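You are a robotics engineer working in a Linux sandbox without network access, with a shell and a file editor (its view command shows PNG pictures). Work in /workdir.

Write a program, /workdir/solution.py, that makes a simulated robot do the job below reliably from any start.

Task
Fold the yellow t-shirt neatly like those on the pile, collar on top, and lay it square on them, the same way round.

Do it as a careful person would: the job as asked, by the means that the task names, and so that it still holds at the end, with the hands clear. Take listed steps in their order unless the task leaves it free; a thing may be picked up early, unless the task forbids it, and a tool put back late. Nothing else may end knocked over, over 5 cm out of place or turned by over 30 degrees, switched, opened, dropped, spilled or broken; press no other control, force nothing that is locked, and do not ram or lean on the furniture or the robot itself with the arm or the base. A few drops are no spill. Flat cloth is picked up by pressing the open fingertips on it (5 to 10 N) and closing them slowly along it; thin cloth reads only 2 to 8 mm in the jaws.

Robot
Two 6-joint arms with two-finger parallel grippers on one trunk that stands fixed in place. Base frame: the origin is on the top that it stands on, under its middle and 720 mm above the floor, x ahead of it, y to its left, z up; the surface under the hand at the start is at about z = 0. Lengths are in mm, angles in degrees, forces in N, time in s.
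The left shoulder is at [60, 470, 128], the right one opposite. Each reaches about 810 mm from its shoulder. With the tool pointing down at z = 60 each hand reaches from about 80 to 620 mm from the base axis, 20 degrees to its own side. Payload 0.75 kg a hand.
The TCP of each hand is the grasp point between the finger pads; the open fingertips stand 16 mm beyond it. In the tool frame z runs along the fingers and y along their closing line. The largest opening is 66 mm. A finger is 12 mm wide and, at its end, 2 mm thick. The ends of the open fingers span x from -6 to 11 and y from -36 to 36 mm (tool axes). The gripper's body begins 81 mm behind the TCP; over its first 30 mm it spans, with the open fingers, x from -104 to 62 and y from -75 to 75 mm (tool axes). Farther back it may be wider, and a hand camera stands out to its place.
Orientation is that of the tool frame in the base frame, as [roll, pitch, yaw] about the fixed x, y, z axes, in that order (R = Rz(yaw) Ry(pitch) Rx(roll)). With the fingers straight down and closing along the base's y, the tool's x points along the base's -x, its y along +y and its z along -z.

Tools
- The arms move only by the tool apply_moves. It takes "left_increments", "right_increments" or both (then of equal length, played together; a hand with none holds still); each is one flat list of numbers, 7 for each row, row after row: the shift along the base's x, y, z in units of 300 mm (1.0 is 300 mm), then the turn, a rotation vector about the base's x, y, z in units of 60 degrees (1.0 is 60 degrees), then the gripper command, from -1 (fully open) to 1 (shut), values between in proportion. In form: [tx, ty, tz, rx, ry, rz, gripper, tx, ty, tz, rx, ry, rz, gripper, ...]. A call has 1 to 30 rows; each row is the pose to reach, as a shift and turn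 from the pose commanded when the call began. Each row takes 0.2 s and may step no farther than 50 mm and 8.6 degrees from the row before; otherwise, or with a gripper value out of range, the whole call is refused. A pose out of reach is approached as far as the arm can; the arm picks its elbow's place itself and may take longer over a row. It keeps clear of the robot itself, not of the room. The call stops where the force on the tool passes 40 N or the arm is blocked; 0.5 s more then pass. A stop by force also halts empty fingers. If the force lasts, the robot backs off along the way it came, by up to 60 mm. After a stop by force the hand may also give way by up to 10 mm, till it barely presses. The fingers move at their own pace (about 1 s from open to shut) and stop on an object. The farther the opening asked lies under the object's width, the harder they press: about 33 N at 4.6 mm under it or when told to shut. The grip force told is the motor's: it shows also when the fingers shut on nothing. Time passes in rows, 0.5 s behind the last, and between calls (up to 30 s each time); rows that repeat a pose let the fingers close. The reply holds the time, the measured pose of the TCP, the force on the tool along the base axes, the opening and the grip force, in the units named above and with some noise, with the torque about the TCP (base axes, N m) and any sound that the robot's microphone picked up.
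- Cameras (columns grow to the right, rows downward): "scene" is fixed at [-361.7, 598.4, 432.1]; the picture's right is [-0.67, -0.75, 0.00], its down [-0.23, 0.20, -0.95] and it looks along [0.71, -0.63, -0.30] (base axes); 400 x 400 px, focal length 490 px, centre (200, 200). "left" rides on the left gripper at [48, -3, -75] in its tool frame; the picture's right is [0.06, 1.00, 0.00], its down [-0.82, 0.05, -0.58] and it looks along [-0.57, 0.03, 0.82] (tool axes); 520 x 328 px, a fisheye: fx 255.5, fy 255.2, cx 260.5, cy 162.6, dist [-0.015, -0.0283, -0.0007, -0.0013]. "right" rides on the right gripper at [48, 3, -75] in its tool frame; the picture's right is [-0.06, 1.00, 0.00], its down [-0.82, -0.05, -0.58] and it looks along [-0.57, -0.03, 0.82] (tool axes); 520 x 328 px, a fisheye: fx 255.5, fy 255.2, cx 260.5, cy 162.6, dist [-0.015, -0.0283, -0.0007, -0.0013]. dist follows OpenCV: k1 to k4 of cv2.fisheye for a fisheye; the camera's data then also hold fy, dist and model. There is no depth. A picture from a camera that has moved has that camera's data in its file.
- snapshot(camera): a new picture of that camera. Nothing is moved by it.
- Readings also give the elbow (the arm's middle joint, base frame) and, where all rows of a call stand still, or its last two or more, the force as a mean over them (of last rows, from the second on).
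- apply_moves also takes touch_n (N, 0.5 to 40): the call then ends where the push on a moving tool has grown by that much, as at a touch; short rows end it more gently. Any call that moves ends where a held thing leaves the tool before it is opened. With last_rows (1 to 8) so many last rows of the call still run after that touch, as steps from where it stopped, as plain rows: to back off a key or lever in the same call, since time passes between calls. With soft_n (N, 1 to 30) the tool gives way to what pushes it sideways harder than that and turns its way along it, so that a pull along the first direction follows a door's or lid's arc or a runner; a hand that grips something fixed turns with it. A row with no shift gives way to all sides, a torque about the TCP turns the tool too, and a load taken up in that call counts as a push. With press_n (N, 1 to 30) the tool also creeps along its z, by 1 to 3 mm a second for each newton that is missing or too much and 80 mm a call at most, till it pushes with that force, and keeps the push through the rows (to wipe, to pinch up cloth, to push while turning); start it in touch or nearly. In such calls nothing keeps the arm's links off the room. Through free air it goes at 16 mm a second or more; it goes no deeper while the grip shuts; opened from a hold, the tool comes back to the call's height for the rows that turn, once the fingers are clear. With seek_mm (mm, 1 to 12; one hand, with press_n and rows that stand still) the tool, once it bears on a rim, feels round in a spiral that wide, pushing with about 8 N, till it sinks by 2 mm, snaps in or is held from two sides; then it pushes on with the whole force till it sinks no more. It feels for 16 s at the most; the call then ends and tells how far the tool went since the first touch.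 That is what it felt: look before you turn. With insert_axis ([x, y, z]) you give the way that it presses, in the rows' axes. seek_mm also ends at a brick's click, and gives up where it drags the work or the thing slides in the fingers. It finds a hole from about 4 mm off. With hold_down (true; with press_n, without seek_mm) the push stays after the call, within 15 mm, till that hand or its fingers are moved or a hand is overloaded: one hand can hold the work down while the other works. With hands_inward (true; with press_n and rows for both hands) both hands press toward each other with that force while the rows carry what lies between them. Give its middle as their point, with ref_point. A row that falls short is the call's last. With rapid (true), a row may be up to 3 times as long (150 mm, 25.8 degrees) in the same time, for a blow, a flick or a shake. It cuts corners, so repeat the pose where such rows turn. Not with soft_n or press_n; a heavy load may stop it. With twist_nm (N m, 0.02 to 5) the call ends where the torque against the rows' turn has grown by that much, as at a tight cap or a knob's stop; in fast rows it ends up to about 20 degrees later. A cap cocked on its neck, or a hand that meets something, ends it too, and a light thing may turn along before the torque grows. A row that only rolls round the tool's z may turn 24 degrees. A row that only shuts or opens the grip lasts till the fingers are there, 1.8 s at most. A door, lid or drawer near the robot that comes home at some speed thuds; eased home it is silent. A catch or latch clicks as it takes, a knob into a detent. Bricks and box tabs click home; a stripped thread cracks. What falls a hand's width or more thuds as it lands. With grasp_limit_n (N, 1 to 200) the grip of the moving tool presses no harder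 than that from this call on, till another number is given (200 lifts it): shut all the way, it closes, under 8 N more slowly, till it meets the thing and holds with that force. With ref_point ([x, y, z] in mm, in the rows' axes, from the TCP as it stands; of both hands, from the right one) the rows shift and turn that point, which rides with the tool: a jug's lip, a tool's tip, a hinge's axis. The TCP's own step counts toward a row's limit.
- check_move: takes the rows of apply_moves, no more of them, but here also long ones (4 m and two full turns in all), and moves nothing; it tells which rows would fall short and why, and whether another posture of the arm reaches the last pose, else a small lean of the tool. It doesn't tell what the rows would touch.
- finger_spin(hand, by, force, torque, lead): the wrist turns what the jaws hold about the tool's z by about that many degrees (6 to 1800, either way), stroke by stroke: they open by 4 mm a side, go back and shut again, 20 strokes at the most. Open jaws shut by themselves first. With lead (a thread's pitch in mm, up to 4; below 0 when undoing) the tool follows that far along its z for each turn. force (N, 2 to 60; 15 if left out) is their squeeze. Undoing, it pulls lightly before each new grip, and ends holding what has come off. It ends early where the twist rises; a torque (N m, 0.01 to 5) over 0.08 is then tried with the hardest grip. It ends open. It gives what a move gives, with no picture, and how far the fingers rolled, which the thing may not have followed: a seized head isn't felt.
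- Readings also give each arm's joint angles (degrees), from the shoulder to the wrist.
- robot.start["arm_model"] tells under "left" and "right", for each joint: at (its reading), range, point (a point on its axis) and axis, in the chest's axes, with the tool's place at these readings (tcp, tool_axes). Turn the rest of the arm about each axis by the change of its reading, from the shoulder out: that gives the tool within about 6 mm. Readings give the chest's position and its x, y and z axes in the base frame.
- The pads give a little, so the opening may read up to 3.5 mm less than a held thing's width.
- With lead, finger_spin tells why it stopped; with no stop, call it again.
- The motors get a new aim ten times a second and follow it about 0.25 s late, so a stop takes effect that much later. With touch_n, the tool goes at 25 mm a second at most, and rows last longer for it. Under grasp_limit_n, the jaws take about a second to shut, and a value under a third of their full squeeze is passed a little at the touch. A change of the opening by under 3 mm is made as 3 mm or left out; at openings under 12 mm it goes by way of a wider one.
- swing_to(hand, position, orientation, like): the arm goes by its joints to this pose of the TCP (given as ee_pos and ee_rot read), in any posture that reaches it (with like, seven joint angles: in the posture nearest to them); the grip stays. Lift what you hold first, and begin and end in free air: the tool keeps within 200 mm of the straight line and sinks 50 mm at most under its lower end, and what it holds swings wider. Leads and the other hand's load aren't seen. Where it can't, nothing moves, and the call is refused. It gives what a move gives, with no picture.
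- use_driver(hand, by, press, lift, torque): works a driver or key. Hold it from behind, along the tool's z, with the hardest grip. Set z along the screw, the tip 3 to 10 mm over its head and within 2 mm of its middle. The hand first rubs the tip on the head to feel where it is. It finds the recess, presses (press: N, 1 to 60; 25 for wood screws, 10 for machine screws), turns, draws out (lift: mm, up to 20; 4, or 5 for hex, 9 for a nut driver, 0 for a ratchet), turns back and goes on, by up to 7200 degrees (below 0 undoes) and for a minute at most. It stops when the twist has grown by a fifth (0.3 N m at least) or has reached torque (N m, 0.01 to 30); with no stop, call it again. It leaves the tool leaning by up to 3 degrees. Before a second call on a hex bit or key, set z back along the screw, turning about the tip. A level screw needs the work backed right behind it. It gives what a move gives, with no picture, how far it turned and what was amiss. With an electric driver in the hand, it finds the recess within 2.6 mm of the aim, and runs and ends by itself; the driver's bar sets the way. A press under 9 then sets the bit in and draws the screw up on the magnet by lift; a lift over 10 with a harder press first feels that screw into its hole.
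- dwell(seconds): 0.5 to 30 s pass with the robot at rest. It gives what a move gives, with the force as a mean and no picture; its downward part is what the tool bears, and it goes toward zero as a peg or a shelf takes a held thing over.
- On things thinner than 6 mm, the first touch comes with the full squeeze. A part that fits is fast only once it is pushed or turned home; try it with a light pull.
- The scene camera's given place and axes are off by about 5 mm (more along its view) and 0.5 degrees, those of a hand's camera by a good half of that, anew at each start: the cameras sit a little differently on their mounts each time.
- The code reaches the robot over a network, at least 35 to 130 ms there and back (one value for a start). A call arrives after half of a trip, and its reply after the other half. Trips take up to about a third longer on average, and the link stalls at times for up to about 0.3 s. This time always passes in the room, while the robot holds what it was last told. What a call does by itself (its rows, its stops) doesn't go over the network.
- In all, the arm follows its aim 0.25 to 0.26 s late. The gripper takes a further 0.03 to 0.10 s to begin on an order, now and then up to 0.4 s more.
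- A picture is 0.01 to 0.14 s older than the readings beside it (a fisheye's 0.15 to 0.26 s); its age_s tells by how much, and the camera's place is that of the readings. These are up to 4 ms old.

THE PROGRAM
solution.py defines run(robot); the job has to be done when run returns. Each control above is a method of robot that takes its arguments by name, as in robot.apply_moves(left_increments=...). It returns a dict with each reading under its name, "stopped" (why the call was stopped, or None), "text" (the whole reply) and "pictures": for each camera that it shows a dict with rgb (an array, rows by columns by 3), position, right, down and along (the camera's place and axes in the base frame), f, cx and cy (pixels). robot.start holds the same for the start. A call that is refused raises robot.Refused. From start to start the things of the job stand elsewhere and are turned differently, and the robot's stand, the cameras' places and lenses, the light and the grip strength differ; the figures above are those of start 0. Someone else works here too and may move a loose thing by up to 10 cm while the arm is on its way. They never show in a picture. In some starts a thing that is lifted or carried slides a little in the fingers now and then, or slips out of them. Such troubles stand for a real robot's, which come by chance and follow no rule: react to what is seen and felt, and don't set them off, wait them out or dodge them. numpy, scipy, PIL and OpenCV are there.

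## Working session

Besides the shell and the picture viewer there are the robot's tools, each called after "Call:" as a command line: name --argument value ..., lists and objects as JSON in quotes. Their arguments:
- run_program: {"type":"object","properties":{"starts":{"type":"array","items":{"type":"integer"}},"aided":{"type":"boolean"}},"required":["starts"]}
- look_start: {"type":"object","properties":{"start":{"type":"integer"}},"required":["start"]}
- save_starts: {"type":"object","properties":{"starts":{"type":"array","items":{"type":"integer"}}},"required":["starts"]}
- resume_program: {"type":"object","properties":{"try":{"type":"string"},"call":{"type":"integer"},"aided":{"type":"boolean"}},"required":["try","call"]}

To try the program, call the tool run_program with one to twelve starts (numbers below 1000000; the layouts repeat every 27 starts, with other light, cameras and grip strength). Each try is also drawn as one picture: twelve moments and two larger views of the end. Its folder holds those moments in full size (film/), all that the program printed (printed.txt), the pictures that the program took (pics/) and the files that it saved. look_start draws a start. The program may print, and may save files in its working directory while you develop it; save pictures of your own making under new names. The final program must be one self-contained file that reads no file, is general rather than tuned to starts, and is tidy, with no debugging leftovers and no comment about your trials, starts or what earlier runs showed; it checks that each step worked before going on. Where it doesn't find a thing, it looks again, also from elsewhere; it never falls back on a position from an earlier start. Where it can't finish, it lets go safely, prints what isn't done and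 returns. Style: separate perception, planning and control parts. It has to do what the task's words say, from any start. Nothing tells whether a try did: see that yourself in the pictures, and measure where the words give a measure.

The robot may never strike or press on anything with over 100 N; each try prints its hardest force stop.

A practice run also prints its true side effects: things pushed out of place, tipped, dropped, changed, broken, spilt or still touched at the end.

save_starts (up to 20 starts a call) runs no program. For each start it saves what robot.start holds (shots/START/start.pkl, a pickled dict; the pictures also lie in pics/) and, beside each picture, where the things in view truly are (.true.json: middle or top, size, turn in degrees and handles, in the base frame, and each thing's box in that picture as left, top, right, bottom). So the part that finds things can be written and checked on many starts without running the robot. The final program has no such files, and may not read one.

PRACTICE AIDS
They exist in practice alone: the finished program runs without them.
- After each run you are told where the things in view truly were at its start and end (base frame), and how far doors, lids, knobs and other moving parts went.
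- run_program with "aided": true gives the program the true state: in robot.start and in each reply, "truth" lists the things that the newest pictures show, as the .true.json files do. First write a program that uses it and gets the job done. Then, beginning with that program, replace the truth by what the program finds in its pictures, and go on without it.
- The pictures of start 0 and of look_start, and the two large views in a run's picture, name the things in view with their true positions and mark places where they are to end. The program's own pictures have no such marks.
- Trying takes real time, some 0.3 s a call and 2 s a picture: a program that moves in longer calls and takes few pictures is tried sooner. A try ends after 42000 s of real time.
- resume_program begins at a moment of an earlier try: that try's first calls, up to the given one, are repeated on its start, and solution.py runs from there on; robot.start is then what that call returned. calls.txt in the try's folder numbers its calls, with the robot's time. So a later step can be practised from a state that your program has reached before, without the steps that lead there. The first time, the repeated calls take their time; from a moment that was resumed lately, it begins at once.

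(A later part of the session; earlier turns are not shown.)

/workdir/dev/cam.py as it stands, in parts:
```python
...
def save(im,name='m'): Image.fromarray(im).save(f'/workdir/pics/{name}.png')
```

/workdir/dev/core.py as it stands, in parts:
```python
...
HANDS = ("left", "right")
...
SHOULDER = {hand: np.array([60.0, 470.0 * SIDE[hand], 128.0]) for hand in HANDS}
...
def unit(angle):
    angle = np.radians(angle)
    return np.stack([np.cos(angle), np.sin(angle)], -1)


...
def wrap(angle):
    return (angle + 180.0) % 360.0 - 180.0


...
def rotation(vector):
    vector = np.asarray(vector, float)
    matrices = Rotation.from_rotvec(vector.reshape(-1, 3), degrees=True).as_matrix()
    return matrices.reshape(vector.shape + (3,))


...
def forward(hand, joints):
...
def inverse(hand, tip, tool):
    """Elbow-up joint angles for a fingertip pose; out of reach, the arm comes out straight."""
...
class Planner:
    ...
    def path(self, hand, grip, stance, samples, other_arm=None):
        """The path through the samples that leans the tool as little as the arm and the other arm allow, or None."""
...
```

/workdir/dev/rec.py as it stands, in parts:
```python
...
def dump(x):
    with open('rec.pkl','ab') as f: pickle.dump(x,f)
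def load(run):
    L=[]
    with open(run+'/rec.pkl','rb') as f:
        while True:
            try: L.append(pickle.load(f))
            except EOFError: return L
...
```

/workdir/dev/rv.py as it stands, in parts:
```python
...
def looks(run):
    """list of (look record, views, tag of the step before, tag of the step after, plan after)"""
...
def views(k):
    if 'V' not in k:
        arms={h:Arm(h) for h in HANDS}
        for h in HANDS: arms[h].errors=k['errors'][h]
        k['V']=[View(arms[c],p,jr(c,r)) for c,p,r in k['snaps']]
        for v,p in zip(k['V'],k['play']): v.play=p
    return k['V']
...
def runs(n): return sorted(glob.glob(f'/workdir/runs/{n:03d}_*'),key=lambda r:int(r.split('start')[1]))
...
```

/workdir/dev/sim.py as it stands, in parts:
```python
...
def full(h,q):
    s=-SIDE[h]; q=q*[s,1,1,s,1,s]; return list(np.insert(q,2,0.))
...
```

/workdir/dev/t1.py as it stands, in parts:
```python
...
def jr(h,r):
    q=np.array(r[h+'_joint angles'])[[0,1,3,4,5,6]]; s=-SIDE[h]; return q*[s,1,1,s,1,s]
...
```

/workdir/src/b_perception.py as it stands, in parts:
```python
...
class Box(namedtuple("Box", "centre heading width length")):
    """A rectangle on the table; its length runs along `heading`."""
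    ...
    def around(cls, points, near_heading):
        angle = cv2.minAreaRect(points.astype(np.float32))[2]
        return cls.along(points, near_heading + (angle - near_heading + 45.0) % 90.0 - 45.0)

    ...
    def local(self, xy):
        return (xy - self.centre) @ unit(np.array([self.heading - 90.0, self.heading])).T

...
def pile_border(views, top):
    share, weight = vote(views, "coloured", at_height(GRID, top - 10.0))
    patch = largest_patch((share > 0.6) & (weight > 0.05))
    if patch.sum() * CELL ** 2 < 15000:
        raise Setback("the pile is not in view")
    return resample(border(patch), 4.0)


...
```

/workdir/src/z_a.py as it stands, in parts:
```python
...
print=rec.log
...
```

```bash
cd /workdir; cat dev/rec.py; cat /tmp/t7.py; cat dev/sim.py | head -120; diff <(sed -n '/def fold_half/,/def inspect/p' src_020/f_job.py) /dev/null | head -60
```

```text
"""practice-only recorder: wraps the robot, logs calls, pictures and truth"""
import pickle,time,json,builtins,numpy as np
np.set_printoptions(precision=1,suppress=True,linewidth=200)
def log(*a):
    with open('log.txt','a') as f: builtins.print(*a,file=f)
def dump(x):
    with open('rec.pkl','ab') as f: pickle.dump(x,f)
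def load(run):
    L=[]
    with open(run+'/rec.pkl','rb') as f:
        while True:
            try: L.append(pickle.load(f))
            except EOFError: return L
def layout(robot):
    p=np.array(robot.start['left_ee_pos']+robot.start['right_ee_pos'])
    P=[pickle.load(open(f'/workdir/shots/{i}/start.pkl','rb')) for i in range(27)]
    return int(np.argmin([np.abs(np.array(s['left_ee_pos']+s['right_ee_pos'])-p).sum() for s in P]))
class Rec:
    def __init__(s,robot):
        s.r=robot; s.start=robot.start; s.Refused=robot.Refused; s.n=0; s.t0=time.time(); s.Y=None; s.tag=''; s.shut=False
    def note(s,name,a,r):
        s.n+=1
        for t in r.get('truth') or []:
            if t['name'][0]=='y': s.Y=t
        dump(dict(kind='call',n=s.n,name=name,args=a,tag=s.tag,reply={k:v for k,v in r.items() if k!='pictures' or name=='snapshot'}))
    def __getattr__(s,name):
        def f(**a):
            t=time.time(); r=getattr(s.r,name)(**a); s.note(name,a,r)
            if name=='apply_moves':
                H=[h for h in('left','right') if h+'_increments' in a]
                g=[a[h+'_increments'][-1] for h in H]
                if max(g)>-.99 or r['stopped'] or 'reach' in r['text']:
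                    log(f"  [{s.n}] t={r['time_s']} real {time.time()-t:.0f}",*[f"{h[0]} {np.array(r[h+'_ee_pos'])} F{np.array(r[h+'_wrist_force'])} w{r[h+'_grip_width']}" for h in H],r['stopped'] or '',*[f'{k}:{v}' for k,v in r.items() if 'reach' in k or 'sound' in k])
                shut=max(g)>.99
                if shut or s.shut:
                    s.snapshot(camera='scene')
                    if s.tag not in('drag','lay_by_ends'):
                        for h in H: s.snapshot(camera=h)
                s.shut=shut
            return r
        return f
import sys; sys.path.insert(0,'/workdir/dev')
from sim import *
class O(Outline):
    def __init__(s,mask): s.mask=mask; s.field=CELL*signed_distance(mask); s.points=resample(border(mask),4.)
def show(hands,plan):
    d=''
    for h,p in plan.paths.items():
        ln=np.degrees(np.arccos(np.clip(-p.tools[:,2,2],-1,1))); sk=wrap(2*(heading(p.tools[0][:,1])-plan.grips[h].closing))/2
        d+=f' {h[0]} {plan.grips[h].point.round()} skew {sk:.0f} cam {heading(p.tools[0][:,0]):.0f} lean {ln[0]:.0f}/{ln[plan.rests[1]]:.0f}/{ln[plan.rests[-2]]:.0f}'
    return d
for i in map(int,sys.argv[1:]):
    R=Sim(i); job=Job(R); job.room.pile,job.room.pile_top,job.room.walls=R.pile,R.top,R.walls; f=choose_placement(job.room,180.).frame
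    job.hands.carry=lambda plan,o:print('   ',show(job.hands,plan),f'{time.time()-t:.0f}s')
    print(i,np.r_[R.pile.centre,R.pile.heading],f.centre,f.heading)
    c=f.place([0,-10]); folds=[(-2.,87.),(182.,87.)]
    try:
        t=time.time(); o=O(Shape(c,f.heading-2,folds).distance(GRID,SHIRT)<0); job.fold_half(o,o.long_box(f.heading))
        t=time.time(); o=O(Shape(f.place([0,140]),f.heading-2,folds+[(90.,-10.)]).distance(GRID,SHIRT)<0); job.lay_on_pile(o,Box.around(o.points,job.box.heading))
    except Unreachable: print('    unreachable')
"""rendering stand-in for dry runs: perfect kinematics, paper-like shirt set by the harness"""
import sys,pickle,json,time,copy; sys.path.insert(0,'/workdir/dev')
from core import *
import core
from cam import rays,tile,save
np.set_printoptions(precision=1,suppress=True,linewidth=200)
def full(h,q):
    s=-SIDE[h]; q=q*[s,1,1,s,1,s]; return list(np.insert(q,2,0.))
class Sim:
    class Refused(Exception): pass
    def __init__(s,i):
        s.start=pickle.load(open(f'/workdir/shots/{i}/start.pkl','rb'))
        arms,V,s.pile,s.top,s.walls=pickle.load(open(f'/tmp/cal_{i}.pkl','rb'))
        s.mount={v.arm.hand:v for v in V[:2]}
        s.poly=[Outline(V,3.).points]; s.z=3.; s.neck=None
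        rng=np.random.default_rng(i); s.tex=blur(rng.normal(size=(700,900)),2.); s.tex/=s.tex.std()
        s.q={h:np.delete(s.start[h+'_joint angles'],2)*[-SIDE[h],1,1,-SIDE[h],1,-SIDE[h]] for h in HANDS}
        s.cmd={h:(tcp(forward(h,s.q[h])),forward(h,s.q[h]).tool) for h in HANDS}; s.w={h:66. for h in HANDS}; s.t=0; s.arm={h:Arm(h) for h in HANDS}
        s.room=Room(); s.room.walls=(s.walls[0][5:-5],s.walls[1][5:-5]); s.room.pile,s.room.pile_top=s.pile,s.top
        s.trace=[]; s.awake=0
        uv=np.moveaxis(np.mgrid[0:328,0:520],0,-1)[...,::-1]
        s.rays={h:rays({**v.picture,'right':[1,0,0],'down':[0,1,0],'along':[0,0,1]},uv) for h,v in s.mount.items()}
        s.fing={h:np.all([~v.open for v in V if v.arm.hand==h],0) for h in HANDS}
    def reply(s):
        r={'stopped':None,'text':'','time_s':round(s.t,1),'pictures':{}}
        for h in HANDS: r[h+'_joint angles']=full(h,s.q[h]); r[h+'_grip_width']=s.w[h]; r[h+'_wrist_force']=[0,0,0]; r[h+'_ee_pos']=list(tcp(forward(h,s.q[h])))
        return r
    def apply_moves(s,**a):
        M={h:np.array(a[h+'_increments']).reshape(-1,7) for h in HANDS if h+'_increments' in a}
        n=len(next(iter(M.values()))); assert 1<=n<=30 and all(len(m)==n for m in M.values()); o=dict(s.cmd)
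        worst=99; mg=99
        for k in range(n):
            for h,m in M.items():
                p=o[h][0]+m[k,:3]*300; R=rotation(m[k,3:6]*60)@o[h][1]
                assert length(p-s.cmd[h][0])<50 and length(rotation_between(s.cmd[h][1],R))<8.6,(length(p-s.cmd[h][0]),length(rotation_between(s.cmd[h][1],R)))
                assert -1<=m[k,6]<=1
                s.cmd[h]=(p,R); tip=p+16*R[:,2]; tip[2]=max(tip[2],s.room.surface(tip[:2])-1)
                s.q[h]=inverse(h,tip,R); w=33*(1-m[k,6]); s.w[h]=max(w,4.)
                if s.t>3: mg=min(mg,joint_margin(s.q[h]))
            B=[forward(h,s.q[h]) for h in HANDS]
            worst=min(worst,gap_between(*B)-26,*(s.room.clearance(b)+10 for b in B))
            s.trace.append((s.t,{h:forward(h,s.q[h]) for h in HANDS},dict(s.w)))
        dt=.2*n+.6; s.t+=dt
        if min(s.w.values())<60: s.awake+=dt
        if worst<0 or mg<-3: print(f'   !! t={s.t:.1f} clearance {worst:.0f} margin {mg:.0f}')
        return s.reply()
    def swing_to(s,**a): s.t+=1; return s.reply()
    def snapshot(s,camera):
        if camera=='scene': return {'pictures':{}}
        v=s.mount[camera]; rd=forward(camera,s.q[camera]); tr=s.arm[camera].links(s.q[camera])
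        pic={**v.picture,'position':rd.tip+rd.tool@v.mount_place}
        pic['right'],pic['down'],pic['along']=v.mount_axes@rd.tool.T
        P=tr.tip+tr.tool@v.mount_place; D=s.rays[camera]@(v.mount_axes@tr.tool.T); D[...,2]=np.minimum(D[...,2],-1e-3)
        at=lambda z:(P+D*((z-P[2])/D[...,2])[...,None])[...,:2]
        G=at(0); im=np.array([110,150,120.])*(1+.03*lookup(s.tex,(G+[400,900])/2))[...,None]
        im[(s.room.wall_distance(G[::4,::4])<0).repeat(4,0).repeat(4,1)]=200
        def neck(B,G,top):
            L=B.local(G); return (np.abs(L[...,0])<50)&(np.abs(L[...,1]-top+62-42*np.abs(L[...,0]/58)**2.6)<2.5)
        G=at(s.top-10); im[s.pile.distance(G)<0]=[200,90,80]; G=at(s.top); im[neck(s.pile,G,s.pile.length/2)]=[150,65,60]
        m=np.zeros((420,512),np.uint8)
        for p in s.poly:
            cv2.fillPoly(m,[(to_cells(p)[:,::-1]*16).astype(np.int32)],1,shift=4) if p.dtype!=bool else np.copyto(m,1,where=p)
        G=at(s.z); im[lookup(m.astype(float),to_cells(G))>.5]=[215,165,50]
        if s.neck is not None: im[neck(s.neck,at(s.z+10),s.neck.length/2)]=[160,120,35]
        im[s.fing[camera]]=45
        pic['rgb']=np.clip(im+np.random.normal(0,1.5,im.shape),0,255).astype(np.uint8); s.t+=.1
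        return {'pictures':{camera:pic}}
    def set_shape(s,shape): s.poly=[shape.distance(GRID,SHIRT)<0]; s.z=[3,6,10,16][len(shape.folds)]
1,93d0
<     def fold_half(self, outline, strip):
<         """Fold the strip in half."""
<         if self.HALF == "collar":
<             fold, over = (90.0, strip.length / 2 - self.room.pile.length - 13.0), strip.heading + 180.0
<             options = [{hand: outline.edge_grip(outline.outermost(strip.heading - 45.0 * SIDE[hand]), over, over, 1.0)
<                         for hand in HANDS}]
<         else:
<             fold, over = (-90.0, self.room.pile.length - strip.length / 2), strip.heading
<             options = [{"right": outline.edge_grip(Corner(strip.place([0.0, -strip.length / 2]), over), over, over)}]
<         self.attempt(outline, ((grips, {hand: folding(grip, strip, fold, 12.0, self.COMB)
<                                         for hand, grip in grips.items()}) for grips in options))
<         self.box = strip._replace(heading=over)
< 
<     def lay_on_pile(self, outline, packet):
<         """Hang the folded shirt from its folded edge, and lay it on the pile from the collar's end on."""
<         pile, hand_side = self.room.pile, np.sign(packet.local(packet.centre + [0.0, 1.0])[0])
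<         grips = {}
<         for hand in HANDS:
<             side = hand_side * SIDE[hand]
<             corner = packet.local(outline.outermost(packet.heading - 135.0 * side).point) - [14.0 * side, 0.0]
<             grips[hand] = outline.edge_grip(Corner(packet.place(corner), packet.heading), packet.heading,
<                                             packet.heading, 4.0)
<         ends = {hand: pile.place([-hand_side * packet.local(grip.point)[0], 8.0 - pile.length / 2])
<                 for hand, grip in grips.items()}
<         self.attempt(outline, ((grips, laying(self.room, grips, ends, pile.heading + 180.0, pile.length - 15.0,
<                                               self.DRAG, lean=lean, thickness=8.0)) for lean in (0.0, 20.0, 35.0, 45.0)))
< 
<     # The stages
< 
<     def spread(self):
<         """Take the next step toward a shirt that lies flat and face down in its place."""
<         outline = self.look(3.0)
<         held, self.held = self.held, []
<         self.shape = self.placement.fitted(outline)
<         frame = self.shape.frame
<         if self.shape.misfit(outline) < SHIRT_FITS and abs(wrap(frame.heading - self.placement.frame.heading)) < 25.0:
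<             if neckline_strength(outline.views, "yellow", frame.place([0.0, COLLAR[1]]), frame.heading, 3.0) > FRONT_SEAM:
<                 return self.drag(outline, [outline.outermost(frame.heading + 75.0)])
<             self.enter(self.fold_sides)
<             return self.fold_sides(outline)
<         misfit, shape = find_hem(outline)
<         pair = far_pair(outline, held) if self.lays < 3 else None
<         try:
<             if misfit < HEM_FITS:
<                 return self.lay_by_hem(outline, shape)
<             if pair:
<                 return self.lay_by_ends(outline, pair)
<         except Unreachable:
<             pass
< 
<         def awkwardness(corner):
<             return (corner.angle + 0.8 * abs(wrap(outward("left", outline.centre) - corner.inward))
<                     + 200.0 * any(length(corner.point - point) < 100.0 for point in held))
< 
<         self.drag(outline, sorted(outline.corners(), key=awkwardness))
< 
<     def fold_sides(self, outline=None):
<         """Fold in the far side and then the near one, until nothing stands out."""
<         outline = outline or self.look(6.0)
```

```bash
cd /workdir; cat > /tmp/lag.py <<'E'
import sys; sys.path.insert(0,'/workdir/dev')
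from rv import *
rows=[]
for r in runs(20)+runs(19)+runs(21)+runs(22):
    L=rec.load(r); cmd={}
    for e in L:
        if e['kind']!='call': continue
        a=e['args']; R=e['reply']
        if e['name']=='swing_to':
            cmd[a['hand']]=(np.array(a['position']),Rotation.from_euler('xyz',a['orientation'],degrees=True).as_matrix())
        if e['name']=='apply_moves':
            if R['stopped'] or 'out of reach' in R['text']: cmd={}; continue
            for h in HANDS:
                if h in cmd and h+'_increments' in a:
                    m=np.array(a[h+'_increments']).reshape(-1,7); p0,R0=cmd[h]
                    P=p0+np.vstack([[0,0,0],m[:,:3]])*300; T=rotation(np.vstack([[0,0,0],m[:,3:6]])*60)@R0
                    Q=inverse(h,P+16*T[:,:,2],T); cmd[h]=(P[-1],T[-1]); q=jr(h,R)
                    still=int((np.abs(Q-Q[-1]).max(1)<.01).sum())-1
                    rows.append(dict(run=r[-11:],n=e['n'],h=h,tag=e['tag'],Q=Q,q=q,still=still,grip=m[-1,6],aim=forward(h,Q[-1]).tip,got=forward(h,q).tip))
import pickle; pickle.dump(rows,open('/tmp/lag.pkl','wb'))
for x in rows:
    if x['run'] in('021_start10','022_start22') and x['grip']>-.9: print(x['run'][:3],x['n'],x['h'][0],x['still'],x['aim'].round(),(x['got']-x['aim']).round(),x['Q'][-1].round(),(x['q']-x['Q'][-1]).round(1))
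E
python3 /tmp/lag.py | head -40
```

```text
021 16 l 0 [356. 301.   2.] [ 1. -1.  3.] [-30.  13. 117.   1.  54. -56.] [-0.1 -0.2 -0.4 -0.1  0.5 -0. ]
021 16 r 0 [234. 227.  11.] [-1. -2. -9.] [  81.   61.   38.  -24.   45. -138.] [-0.   0.8 -0.5  0.6  0.7 -0.6]
021 17 l 0 [365. 283.   2.] [-0.  3.  2.] [-32.  15. 113.   1.  56. -57.] [ 0.5 -0.5  0.2 -0.2  0.5  0.6]
021 17 r 0 [250. 216.  12.] [ -5.   1. -11.] [  79.   58.   44.  -25.   42. -138.] [ 0.4  1.2 -0.5  0.1 -0.  -0.4]
021 21 l 1 [365. 283.   2.] [0. 3. 3.] [-32.  15. 113.   1.  56. -57.] [ 0.5 -0.5  0.1 -0.2  0.5  0.6]
021 21 r 1 [250. 216.  12.] [ -4.   1. -11.] [  79.   58.   44.  -25.   42. -138.] [ 0.3  1.2 -0.5  0.2 -0.  -0.4]
021 25 l 0 [360. 292. 222.] [ -4.  -0. -14.] [-32.   1.  87.   1.  96. -57.] [-0.3  1.   1.5 -0.1 -0.3  0.1]
021 25 r 0 [237. 215. 220.] [  0.   0. -31.] [  77.   43.   38.   -5.   49. -122.] [-0.   1.8  1.3 -0.1 -0.2 -0.7]
021 29 l 0 [459.  80.  22.] [-4.  4. -8.] [-45.  50.  47.   1.  85. -70.] [ 0.   0.3  1.  -0.1  0.3  0.2]
021 29 r 0 [330.   6.  21.] [-1. -1. -4.] [  60.   31.   85.    1.   44. -111.] [ 0.2  0.3  0.2 -0.3 -0.2 -0.4]
021 33 l 0 [481.  34.  85.] [ -3.   5. -30.] [-46.  48.  39.   1.  81. -72.] [ 0.2  2.2  1.2 -0.1 -0.2  0.4]
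021 33 r 0 [351. -39.  87.] [ -5.  -5. -22.] [  56.   21.   88.    1.   51. -115.] [0.1 1.8 0.9 0.  0.  0.2]
021 51 l 0 [485.  29.  10.] [-1.  3. -6.] [-50.  59.  34.  11.  81. 135.] [ 0.1  0.4  0.3 -0.1  0.2  0.3]
021 51 r 0 [311.  -1.   4.] [ 1. -1.  2.] [ 74.  30. 100. -59.  38. 100.] [-0.1 -0.2  0.1 -0.3  0.   0.4]
021 52 l 0 [487.  49.  10.] [-3. -1. -8.] [-48.  53.  44.  11.  76. 136.] [-0.3  0.8 -0.  -0.  -0.2 -0.1]
021 52 r 0 [303.  18.   4.] [ 4. -2.  2.] [ 76.  32.  95. -57.  40.  98.] [-0.3 -0.3  0.3 -0.7  0.1  0.2]
021 56 l 1 [487.  49.  10.] [-3. -1. -8.] [-48.  53.  44.  11.  76. 136.] [-0.3  0.8 -0.  -0.  -0.2 -0.1]
021 56 r 1 [303.  18.   4.] [ 3. -2.  2.] [ 76.  32.  95. -57.  40.  98.] [-0.2 -0.2  0.2 -0.8  0.2  0.2]
021 60 l 0 [ -13. -154.  220.] [ -0.   3. -16.] [-97.  30.  53.   1.  60.   4.] [-0.1  0.6  1.2  0.2  0.2  0.3]
021 60 r 0 [ -28. -328.  227.] [ 1.  2. -3.] [120. -36. 119.   1.  98.  16.] [-0.5  0.4  0.3 -0.  -0.4 -0.3]
021 64 l 0 [  48. -132.  134.] [ -2.   1. -23.] [-91.  25.  78.   1.  41.  10.] [-0.2  2.3 -0.3 -0.3  0.7  0.1]
021 64 r 0 [  34. -306.  142.] [-1. -2. -1.] [ 98. -32. 133.   1.  84.  -7.] [ 0.4 -0.2  0.3 -0.   0.1  0.3]
021 68 l 0 [ 129. -103.   52.] [-4.  2. -7.] [-83.  30.  82.   1.  42.  18.] [-0.4  0.3  0.6  0.1 -0.3 -0.4]
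021 68 r 0 [ 118. -277.   57.] [-2. -2. -1.] [ 73. -33. 152.   0.  46. -32.] [ 0.4 -0.2  0.2 -0.   0.4  0.2]
021 72 l 0 [ 130. -103.  118.] [ -3.   6. -28.] [-83.  27.  75.   1.  52.  18.] [-0.3  1.8  1.5  0.  -0.3  0.2]
021 72 r 0 [ 117. -277.  123.] [-2. -5. -9.] [ 73. -36. 139.   1.  67. -32.] [ 0.   0.2  1.5  0.  -0.6 -0.3]
022 16 l 0 [341. 278.   1.] [ 0. -1.  3.] [-35.  10. 121.   1.  48. -62.] [-0.  -0.4 -0.3 -0.1  0.6 -0.1]
022 16 r 0 [245. 228.   7.] [ 1. -3. -3.] [  79.   63.   34.  -20.   47. -146.] [-0.2 -0.3  0.7  0.1  0.1 -0.6]
022 17 l 0 [349. 260.   1.] [-0.  3.  3.] [-36.  13. 117.   1.  50. -63.] [ 0.4 -0.6  0.3 -0.2  0.3  0.3]
022 17 r 0 [262. 217.   7.] [-2.  3. -3.] [  78.   60.   41.  -20.   43. -146.] [ 0.2  0.8 -0.8 -0.3 -0.1  0.2]
022 21 l 1 [349. 260.   1.] [-0.  3.  3.] [-36.  13. 117.   1.  50. -63.] [ 0.4 -0.6  0.3 -0.2  0.3  0.3]
022 21 r 1 [262. 217.   7.] [-2.  2. -3.] [  78.   60.   41.  -20.   43. -146.] [ 0.2  0.7 -0.6 -0.3 -0.2  0.2]
022 25 l 0 [344. 272. 221.] [ -3.  -1. -14.] [-35.  -3.  92.   1.  91. -62.] [-0.4  1.2  1.3 -0.1 -0.4  0.1]
022 25 r 0 [246. 216. 218.] [ -2.   0. -35.] [  75.   45.   33.   -2.   53. -129.] [ 0.2  1.2  2.9 -0.  -1.2 -0.7]
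022 29 l 0 [450.  55.  22.] [-2.  7. -8.] [-47.  51.  46.   1.  83. -74.] [ 0.4  0.2  1.2 -0.1  0.   0.5]
022 29 r 0 [352.  -2.  21.] [-5.  1. -5.] [  58.   28.   94.    3.   30. -118.] [ 0.6  0.5 -0.1 -0.7  0.3  0.2]
022 33 l 0 [450.  55.  88.] [ -0.   6. -16.] [-47.  50.  34.   1.  95. -74.] [ 0.4  0.5  2.2 -0.1 -0.9  0.5]
022 33 r 0 [351.  -1.  87.] [ -6.  -5. -24.] [  58.   22.   89.    3.   40. -118.] [ 0.3  1.8  1.1 -0.3 -0.1  0.5]
022 51 l 0 [461.  29.   9.] [-1.  4. -2.] [-50.  58.  35.   7.  85. -76.] [ 0.2 -0.2  0.7 -0.2  0.2  0.3]
022 51 r 0 [322.   6.   7.] [ 2. -0. -1.] [  66.   35.   81.  -16.   52. -128.] [-0.1  0.3 -0.3 -0.   0.1 -0.2]
```

```bash
cd /workdir; cat > /tmp/lag2.py <<'E'
import sys; sys.path.insert(0,'/workdir/dev')
from rv import *
import pickle
rows=[x for x in pickle.load(open('/tmp/lag.pkl','rb')) if x['aim'][2]>35+45*(x['aim'][1]<-40 and x['aim'][0]<300)]
print(len(rows))
def torques(h,q):
    L=forward(h,q); ax=unit(q[0]); r=lambda p,o:(p-o)[:2]@ax
    hand=L.wrist+.4*(L.tip-L.wrist)
    return r(hand,SHOULDER[h])/500, r(L.elbow,SHOULDER[h])/300, r(hand,L.elbow)/300
im=np.full((620,1800,3),255,np.uint8)
for j in range(6):
    X=[];Y=[];S=[]
    for x in rows:
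        Q=x['Q'][:,j]; 
        # play state
        s=0.
        for d in np.diff(Q): s=np.clip(s-d/.8,-1,1)
        if abs(s)<.99: continue
        t=torques(x['h'],x['Q'][-1]); g=t[0] if j==1 else t[2] if j==2 else 0.
        X.append([1,g,t[1]*(j==1),s,s*g]); Y.append(x['q'][j]-x['Q'][-1,j]); S.append((x['still'],x['run'],x['h']))
        if j in(1,2): cv2.circle(im,(int(100+(j-1)*900+g*500),int(450-Y[-1]*120)),2,((255,0,0) if x['still']>1 else (255,160,0)) if s>0 else ((0,0,255) if x['still']>1 else (0,200,255)),-1)
    X=np.array(X);Y=np.array(Y); st=np.array([s[0] for s in S])
    for nm,m in(('rest',st>1),('moving',st<=1)):
        c=np.linalg.lstsq(X[m],Y[m],rcond=None)[0]; print(j,nm,m.sum(),np.round(c*100),'sd',round(Y[m].std(),2),'res',round((Y[m]-X[m]@c).std(),2))
for v in(0,1,2,3): cv2.line(im,(0,450-120*v),(1800,450-120*v),(200,200,200))
save(im,'a')
E
python3 /tmp/lag2.py
```

```text
3377
0 rest 2131 [ 1.  0.  0. 24.  0.] sd 0.32 res 0.22
0 moving 790 [-2.  0.  0. 25.  0.] sd 0.29 res 0.16
1 rest 2219 [-37. 152.  -0.  -3.  73.] sd 0.51 res 0.27
1 moving 1003 [ -4. 109.  12.  15.  60.] sd 0.74 res 0.29
2 rest 2217 [104. -41.  -0.  41.   0.] sd 0.62 res 0.46
2 moving 1008 [ 16.  47.   0.  76. -21.] sd 0.73 res 0.5
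3 rest 131 [-2.  0.  0. 13.  0.] sd 0.23 res 0.19
3 moving 198 [ 6.  0.  0. 16.  0.] sd 0.36 res 0.32
4 rest 2166 [4. 0. 0. 9. 0.] sd 0.31 res 0.3
4 moving 971 [ 7.  0.  0. 20.  0.] sd 0.4 res 0.35
5 rest 2223 [ 0.  0.  0. 26.  0.] sd 0.36 res 0.25
5 moving 832 [-1.  0.  0. 41.  0.] sd 0.48 res 0.26
```

View /workdir/pics/a.png

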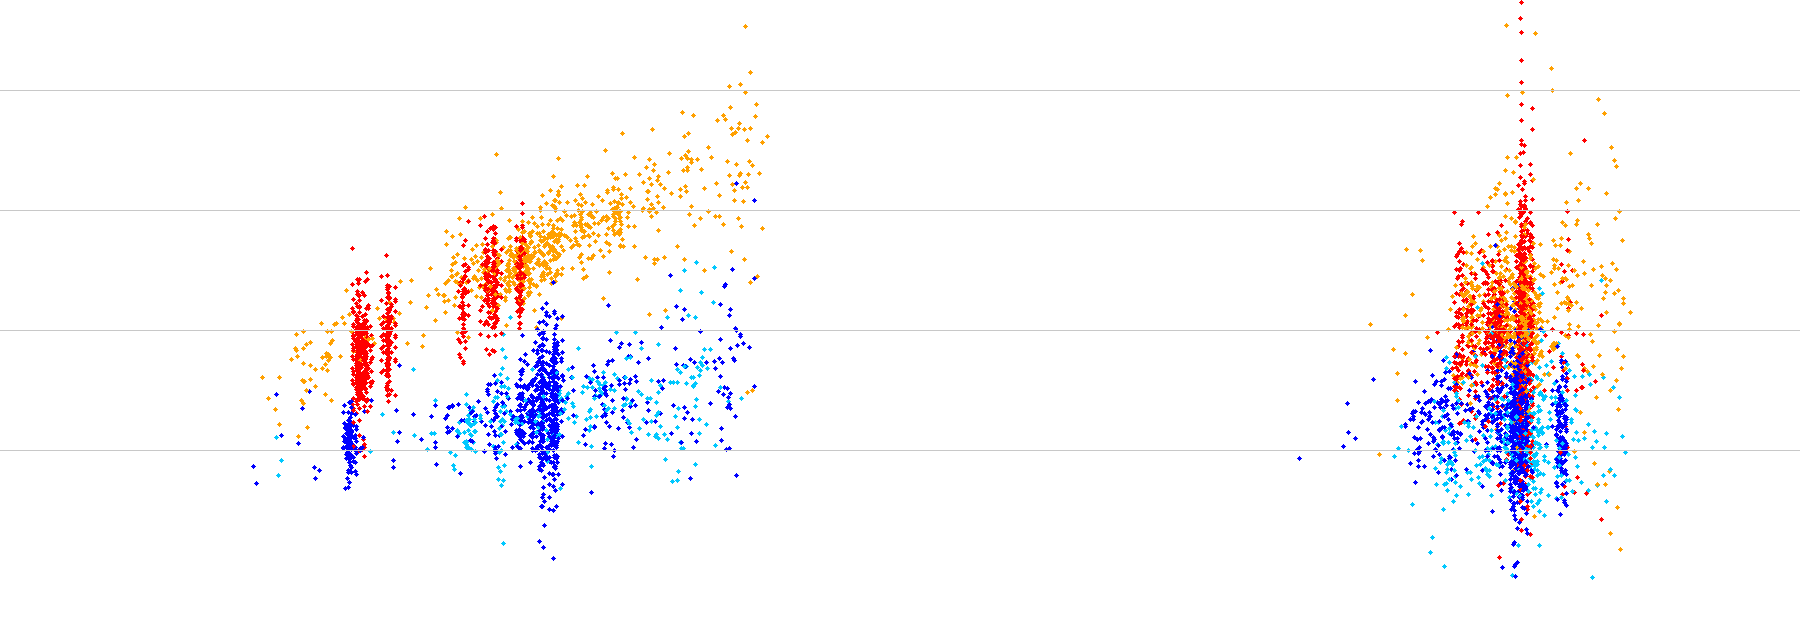

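```bash
cd /workdir/dev; cat ed.py; cat dry.py; cat > /tmp/w.py <<'E'
import sys; sys.path.insert(0,'/workdir/dev')
from rv import *
W=[]
for r in runs(20)+runs(19)+runs(18):
    for e in rec.load(r):
        if e['kind']=='call' and e['name']=='apply_moves':
            for h in HANDS:
                if e['args'].get(h+'_increments',[0])[-1]>.99: W.append(e['reply'][h+'_grip_width'])
print(np.sort(W)[:90],len(W))
# pile re-found in ordinary looks
for r in runs(20)[:12:2]:
    K=looks(r); L=rec.load(r); out=[]
    T=[t for e in L[:60] if e['kind']=='call' for t in e['reply'].get('truth') or [] if t['name'][0]=='f']; T=max(T,key=lambda t:t['centre'][2])
    B=Box(np.array(T['centre'][:2]),T['yaw']+90,189,229); p=Box(*K[0]['pile']); out.append(np.r_[B.local(p.centre),wrap(p.heading-B.heading),p.width,p.length].round())
    for k in [k for k in K if k['before']=='fold_side'][:2]:
        b=Box.around(pile_border(views(k),k['top']),p.heading); out.append(np.r_[B.local(b.centre),wrap(b.heading-B.heading),b.width,b.length].round())
    print(r[-7:],*out)
E
python3 /tmp/w.py
```

```text
def edit(p,pairs):
    p='/workdir/src/'+p; s=open(p).read()
    for a,b in pairs:
        if isinstance(a,tuple):
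            i=s.index(a[0]); j=s.index(a[1],i) if a[1] else len(s); s=s[:i]+b+s[j:]
        else:
            assert a in s,a; s=s.replace(a,b)
    open(p,'w').write(s)
from sim import *
from t1 import mosaic,px
import traceback,rec,os,builtins
rec.log=builtins.print; rec.dump=lambda x:None
os.makedirs('/workdir/locks',exist_ok=True)
exec(open('/workdir/src/z_a.py').read(),core.__dict__)
core.print=lambda *a:None if a[0] in('STEP','  shift') else builtins.print(*a)
def dry(i,noise=(8,8,2),pics=None):
    R=Sim(i); rng=np.random.default_rng(i); R.n=0; R.t0=time.time(); R.Y=None; R.tag=''
    job=core.Dev(R); carry=job.hands.carry; T=[time.time()]
    def c(plan,outline):
        cpu=time.time()-T[0]; t0,a0=R.t,R.awake; carry(plan,outline); n=R.tag; d=''
        for h,p in plan.paths.items():
            q=job.hands.arms[h].joints(*p); ln=np.degrees(np.arccos(np.clip(-p.tools[:,2,2],-1,1))); sk=wrap(2*(heading(p.tools[0][:,1])-plan.grips[h].closing))/2
            d+=f' {h[0]} {plan.grips[h].point.round()} skew {sk:.0f} lean {ln[0]:.0f}/{ln.max():.0f}/{ln[plan.rests[-2]]:.0f} top {p.tips[:,2].max():.0f}'
        print(i,n,f'cpu {cpu:.1f} sim {R.t-t0:.1f} awake {R.awake-a0:.1f}',d)
        if pics is not None:
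            im=mosaic(outline.views,3)
            for h,p in plan.paths.items():
                col=(255,0,0) if h=='left' else (0,0,255)
                cv2.polylines(im,[np.array([px(x[:2]) for x in p.tips])],False,col)
                for r in plan.rests[:-1]:
                    a=p.tips[r,:2]; y=p.tools[r][:2,1]; x=p.tools[r][:2,0]; cv2.line(im,px(a-23*y),px(a+23*y),(255,255,255),2); cv2.line(im,px(a),px(a+25*x),(0,0,0))
            pics.append(im[30:,60:-60])
        if n=='drag':
            a=plan.paths['left'].tips[-1,:2]; tw=heading(a-[260,-10])
            R.poly=[Box(a,tw,0,0).place(np.array([[0,14],[25,-20],[60,-200],[30,-440],[-50,-430],[-130,-330],[-70,-200],[-25,-20]])*[-1,1])]
        elif n=='lay_by_ends':
            a,b=[plan.paths[h].tips[-1,:2] for h in HANDS]
            R.set_shape(Shape((a+b)/2-[108,0]+rng.normal(size=2)*noise[:2],rng.normal()*noise[2],[(90,100)]))
        elif n=='lay_by_hem':
            p=job.placement; R.shape=Shape(p.frame.centre+rng.normal(size=2)*noise[:2],p.frame.heading+rng.normal()*noise[2]); R.set_shape(R.shape)
        elif n=='fold_side':
            R.shape=R.shape.folded_along([(-TAPER,86.),(180+TAPER,86.)][len(R.shape.folds)]); R.set_shape(R.shape)
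        elif n=='fold_half':
            f=R.shape.frame; R.set_shape(Shape(f.place([0,150]),f.heading,R.shape.folds+[(90.,-10.)]))
        elif n=='lay_on_pile':
            b=R.pile; R.poly=[b.place(np.array([[1,1],[1,-1],[-1,-1],[-1,1]])*[b.width/2,b.length/2])]; R.z=R.top+14; R.neck=b
        T[0]=time.time()
    job.hands.carry=c
    core.script(job,R)
    print(i,'total sim',round(R.t),'awake',round(R.awake))
    return R,job
if __name__=='__main__':
    pics=[]
    for i in sys.argv[1:]: dry(int(i),pics=pics)
    save(tile(pics[:9],3),'a')
[0.  0.  0.  0.  0.  0.  1.2 1.3 1.6 1.6 1.6 1.6 1.6 1.6 1.8 1.8 1.8 1.8 1.8 1.8 1.8 1.9 1.9 1.9 1.9 1.9 1.9 1.9 1.9 1.9 1.9 1.9 1.9 1.9 1.9 1.9 1.9 1.9 1.9 1.9 1.9 1.9 1.9 1.9 1.9 2.  2.  2.  2.
 2.  2.  2.  2.  2.  2.  2.  2.  2.  2.  2.  2.  2.  2.  2.1 2.1 2.1 2.1 2.1 2.1 2.1 2.1 2.1 2.1 2.1 2.1 2.1 2.1 2.1 2.1 2.1 2.1 2.1 2.2 2.2 2.2 2.2 2.2 2.2 2.2 2.2] 1283
_start0 [ -4.   2.  -0. 180. 220.] [ -3.   3.   0. 180. 218.] [ -3.   4.   0. 180. 219.]
_start2 [  1.  -1.   1. 180. 220.] [  1.  -1.   1. 181. 219.] [  1.  -1.   1. 180. 218.]
_start4 [ -4.   2.   1. 180. 217.] [ -4.   2.   1. 179. 217.] [ -2.   3.   2. 179. 219.]
_start6 [ -2.  -8.   3. 180. 221.] [ -2.  -9.   3. 180. 220.] [ -2.  -9.   3. 180. 220.]
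start15 [  4.  -3.   1. 181. 222.] [  1.  -3.  -0. 183. 221.] [  3.  -3.   1. 181. 221.]
start21 [  3.   2.  -0. 181. 219.] [  5.   3.   1. 183. 220.] [  5.   3.   1. 183. 220.]
```

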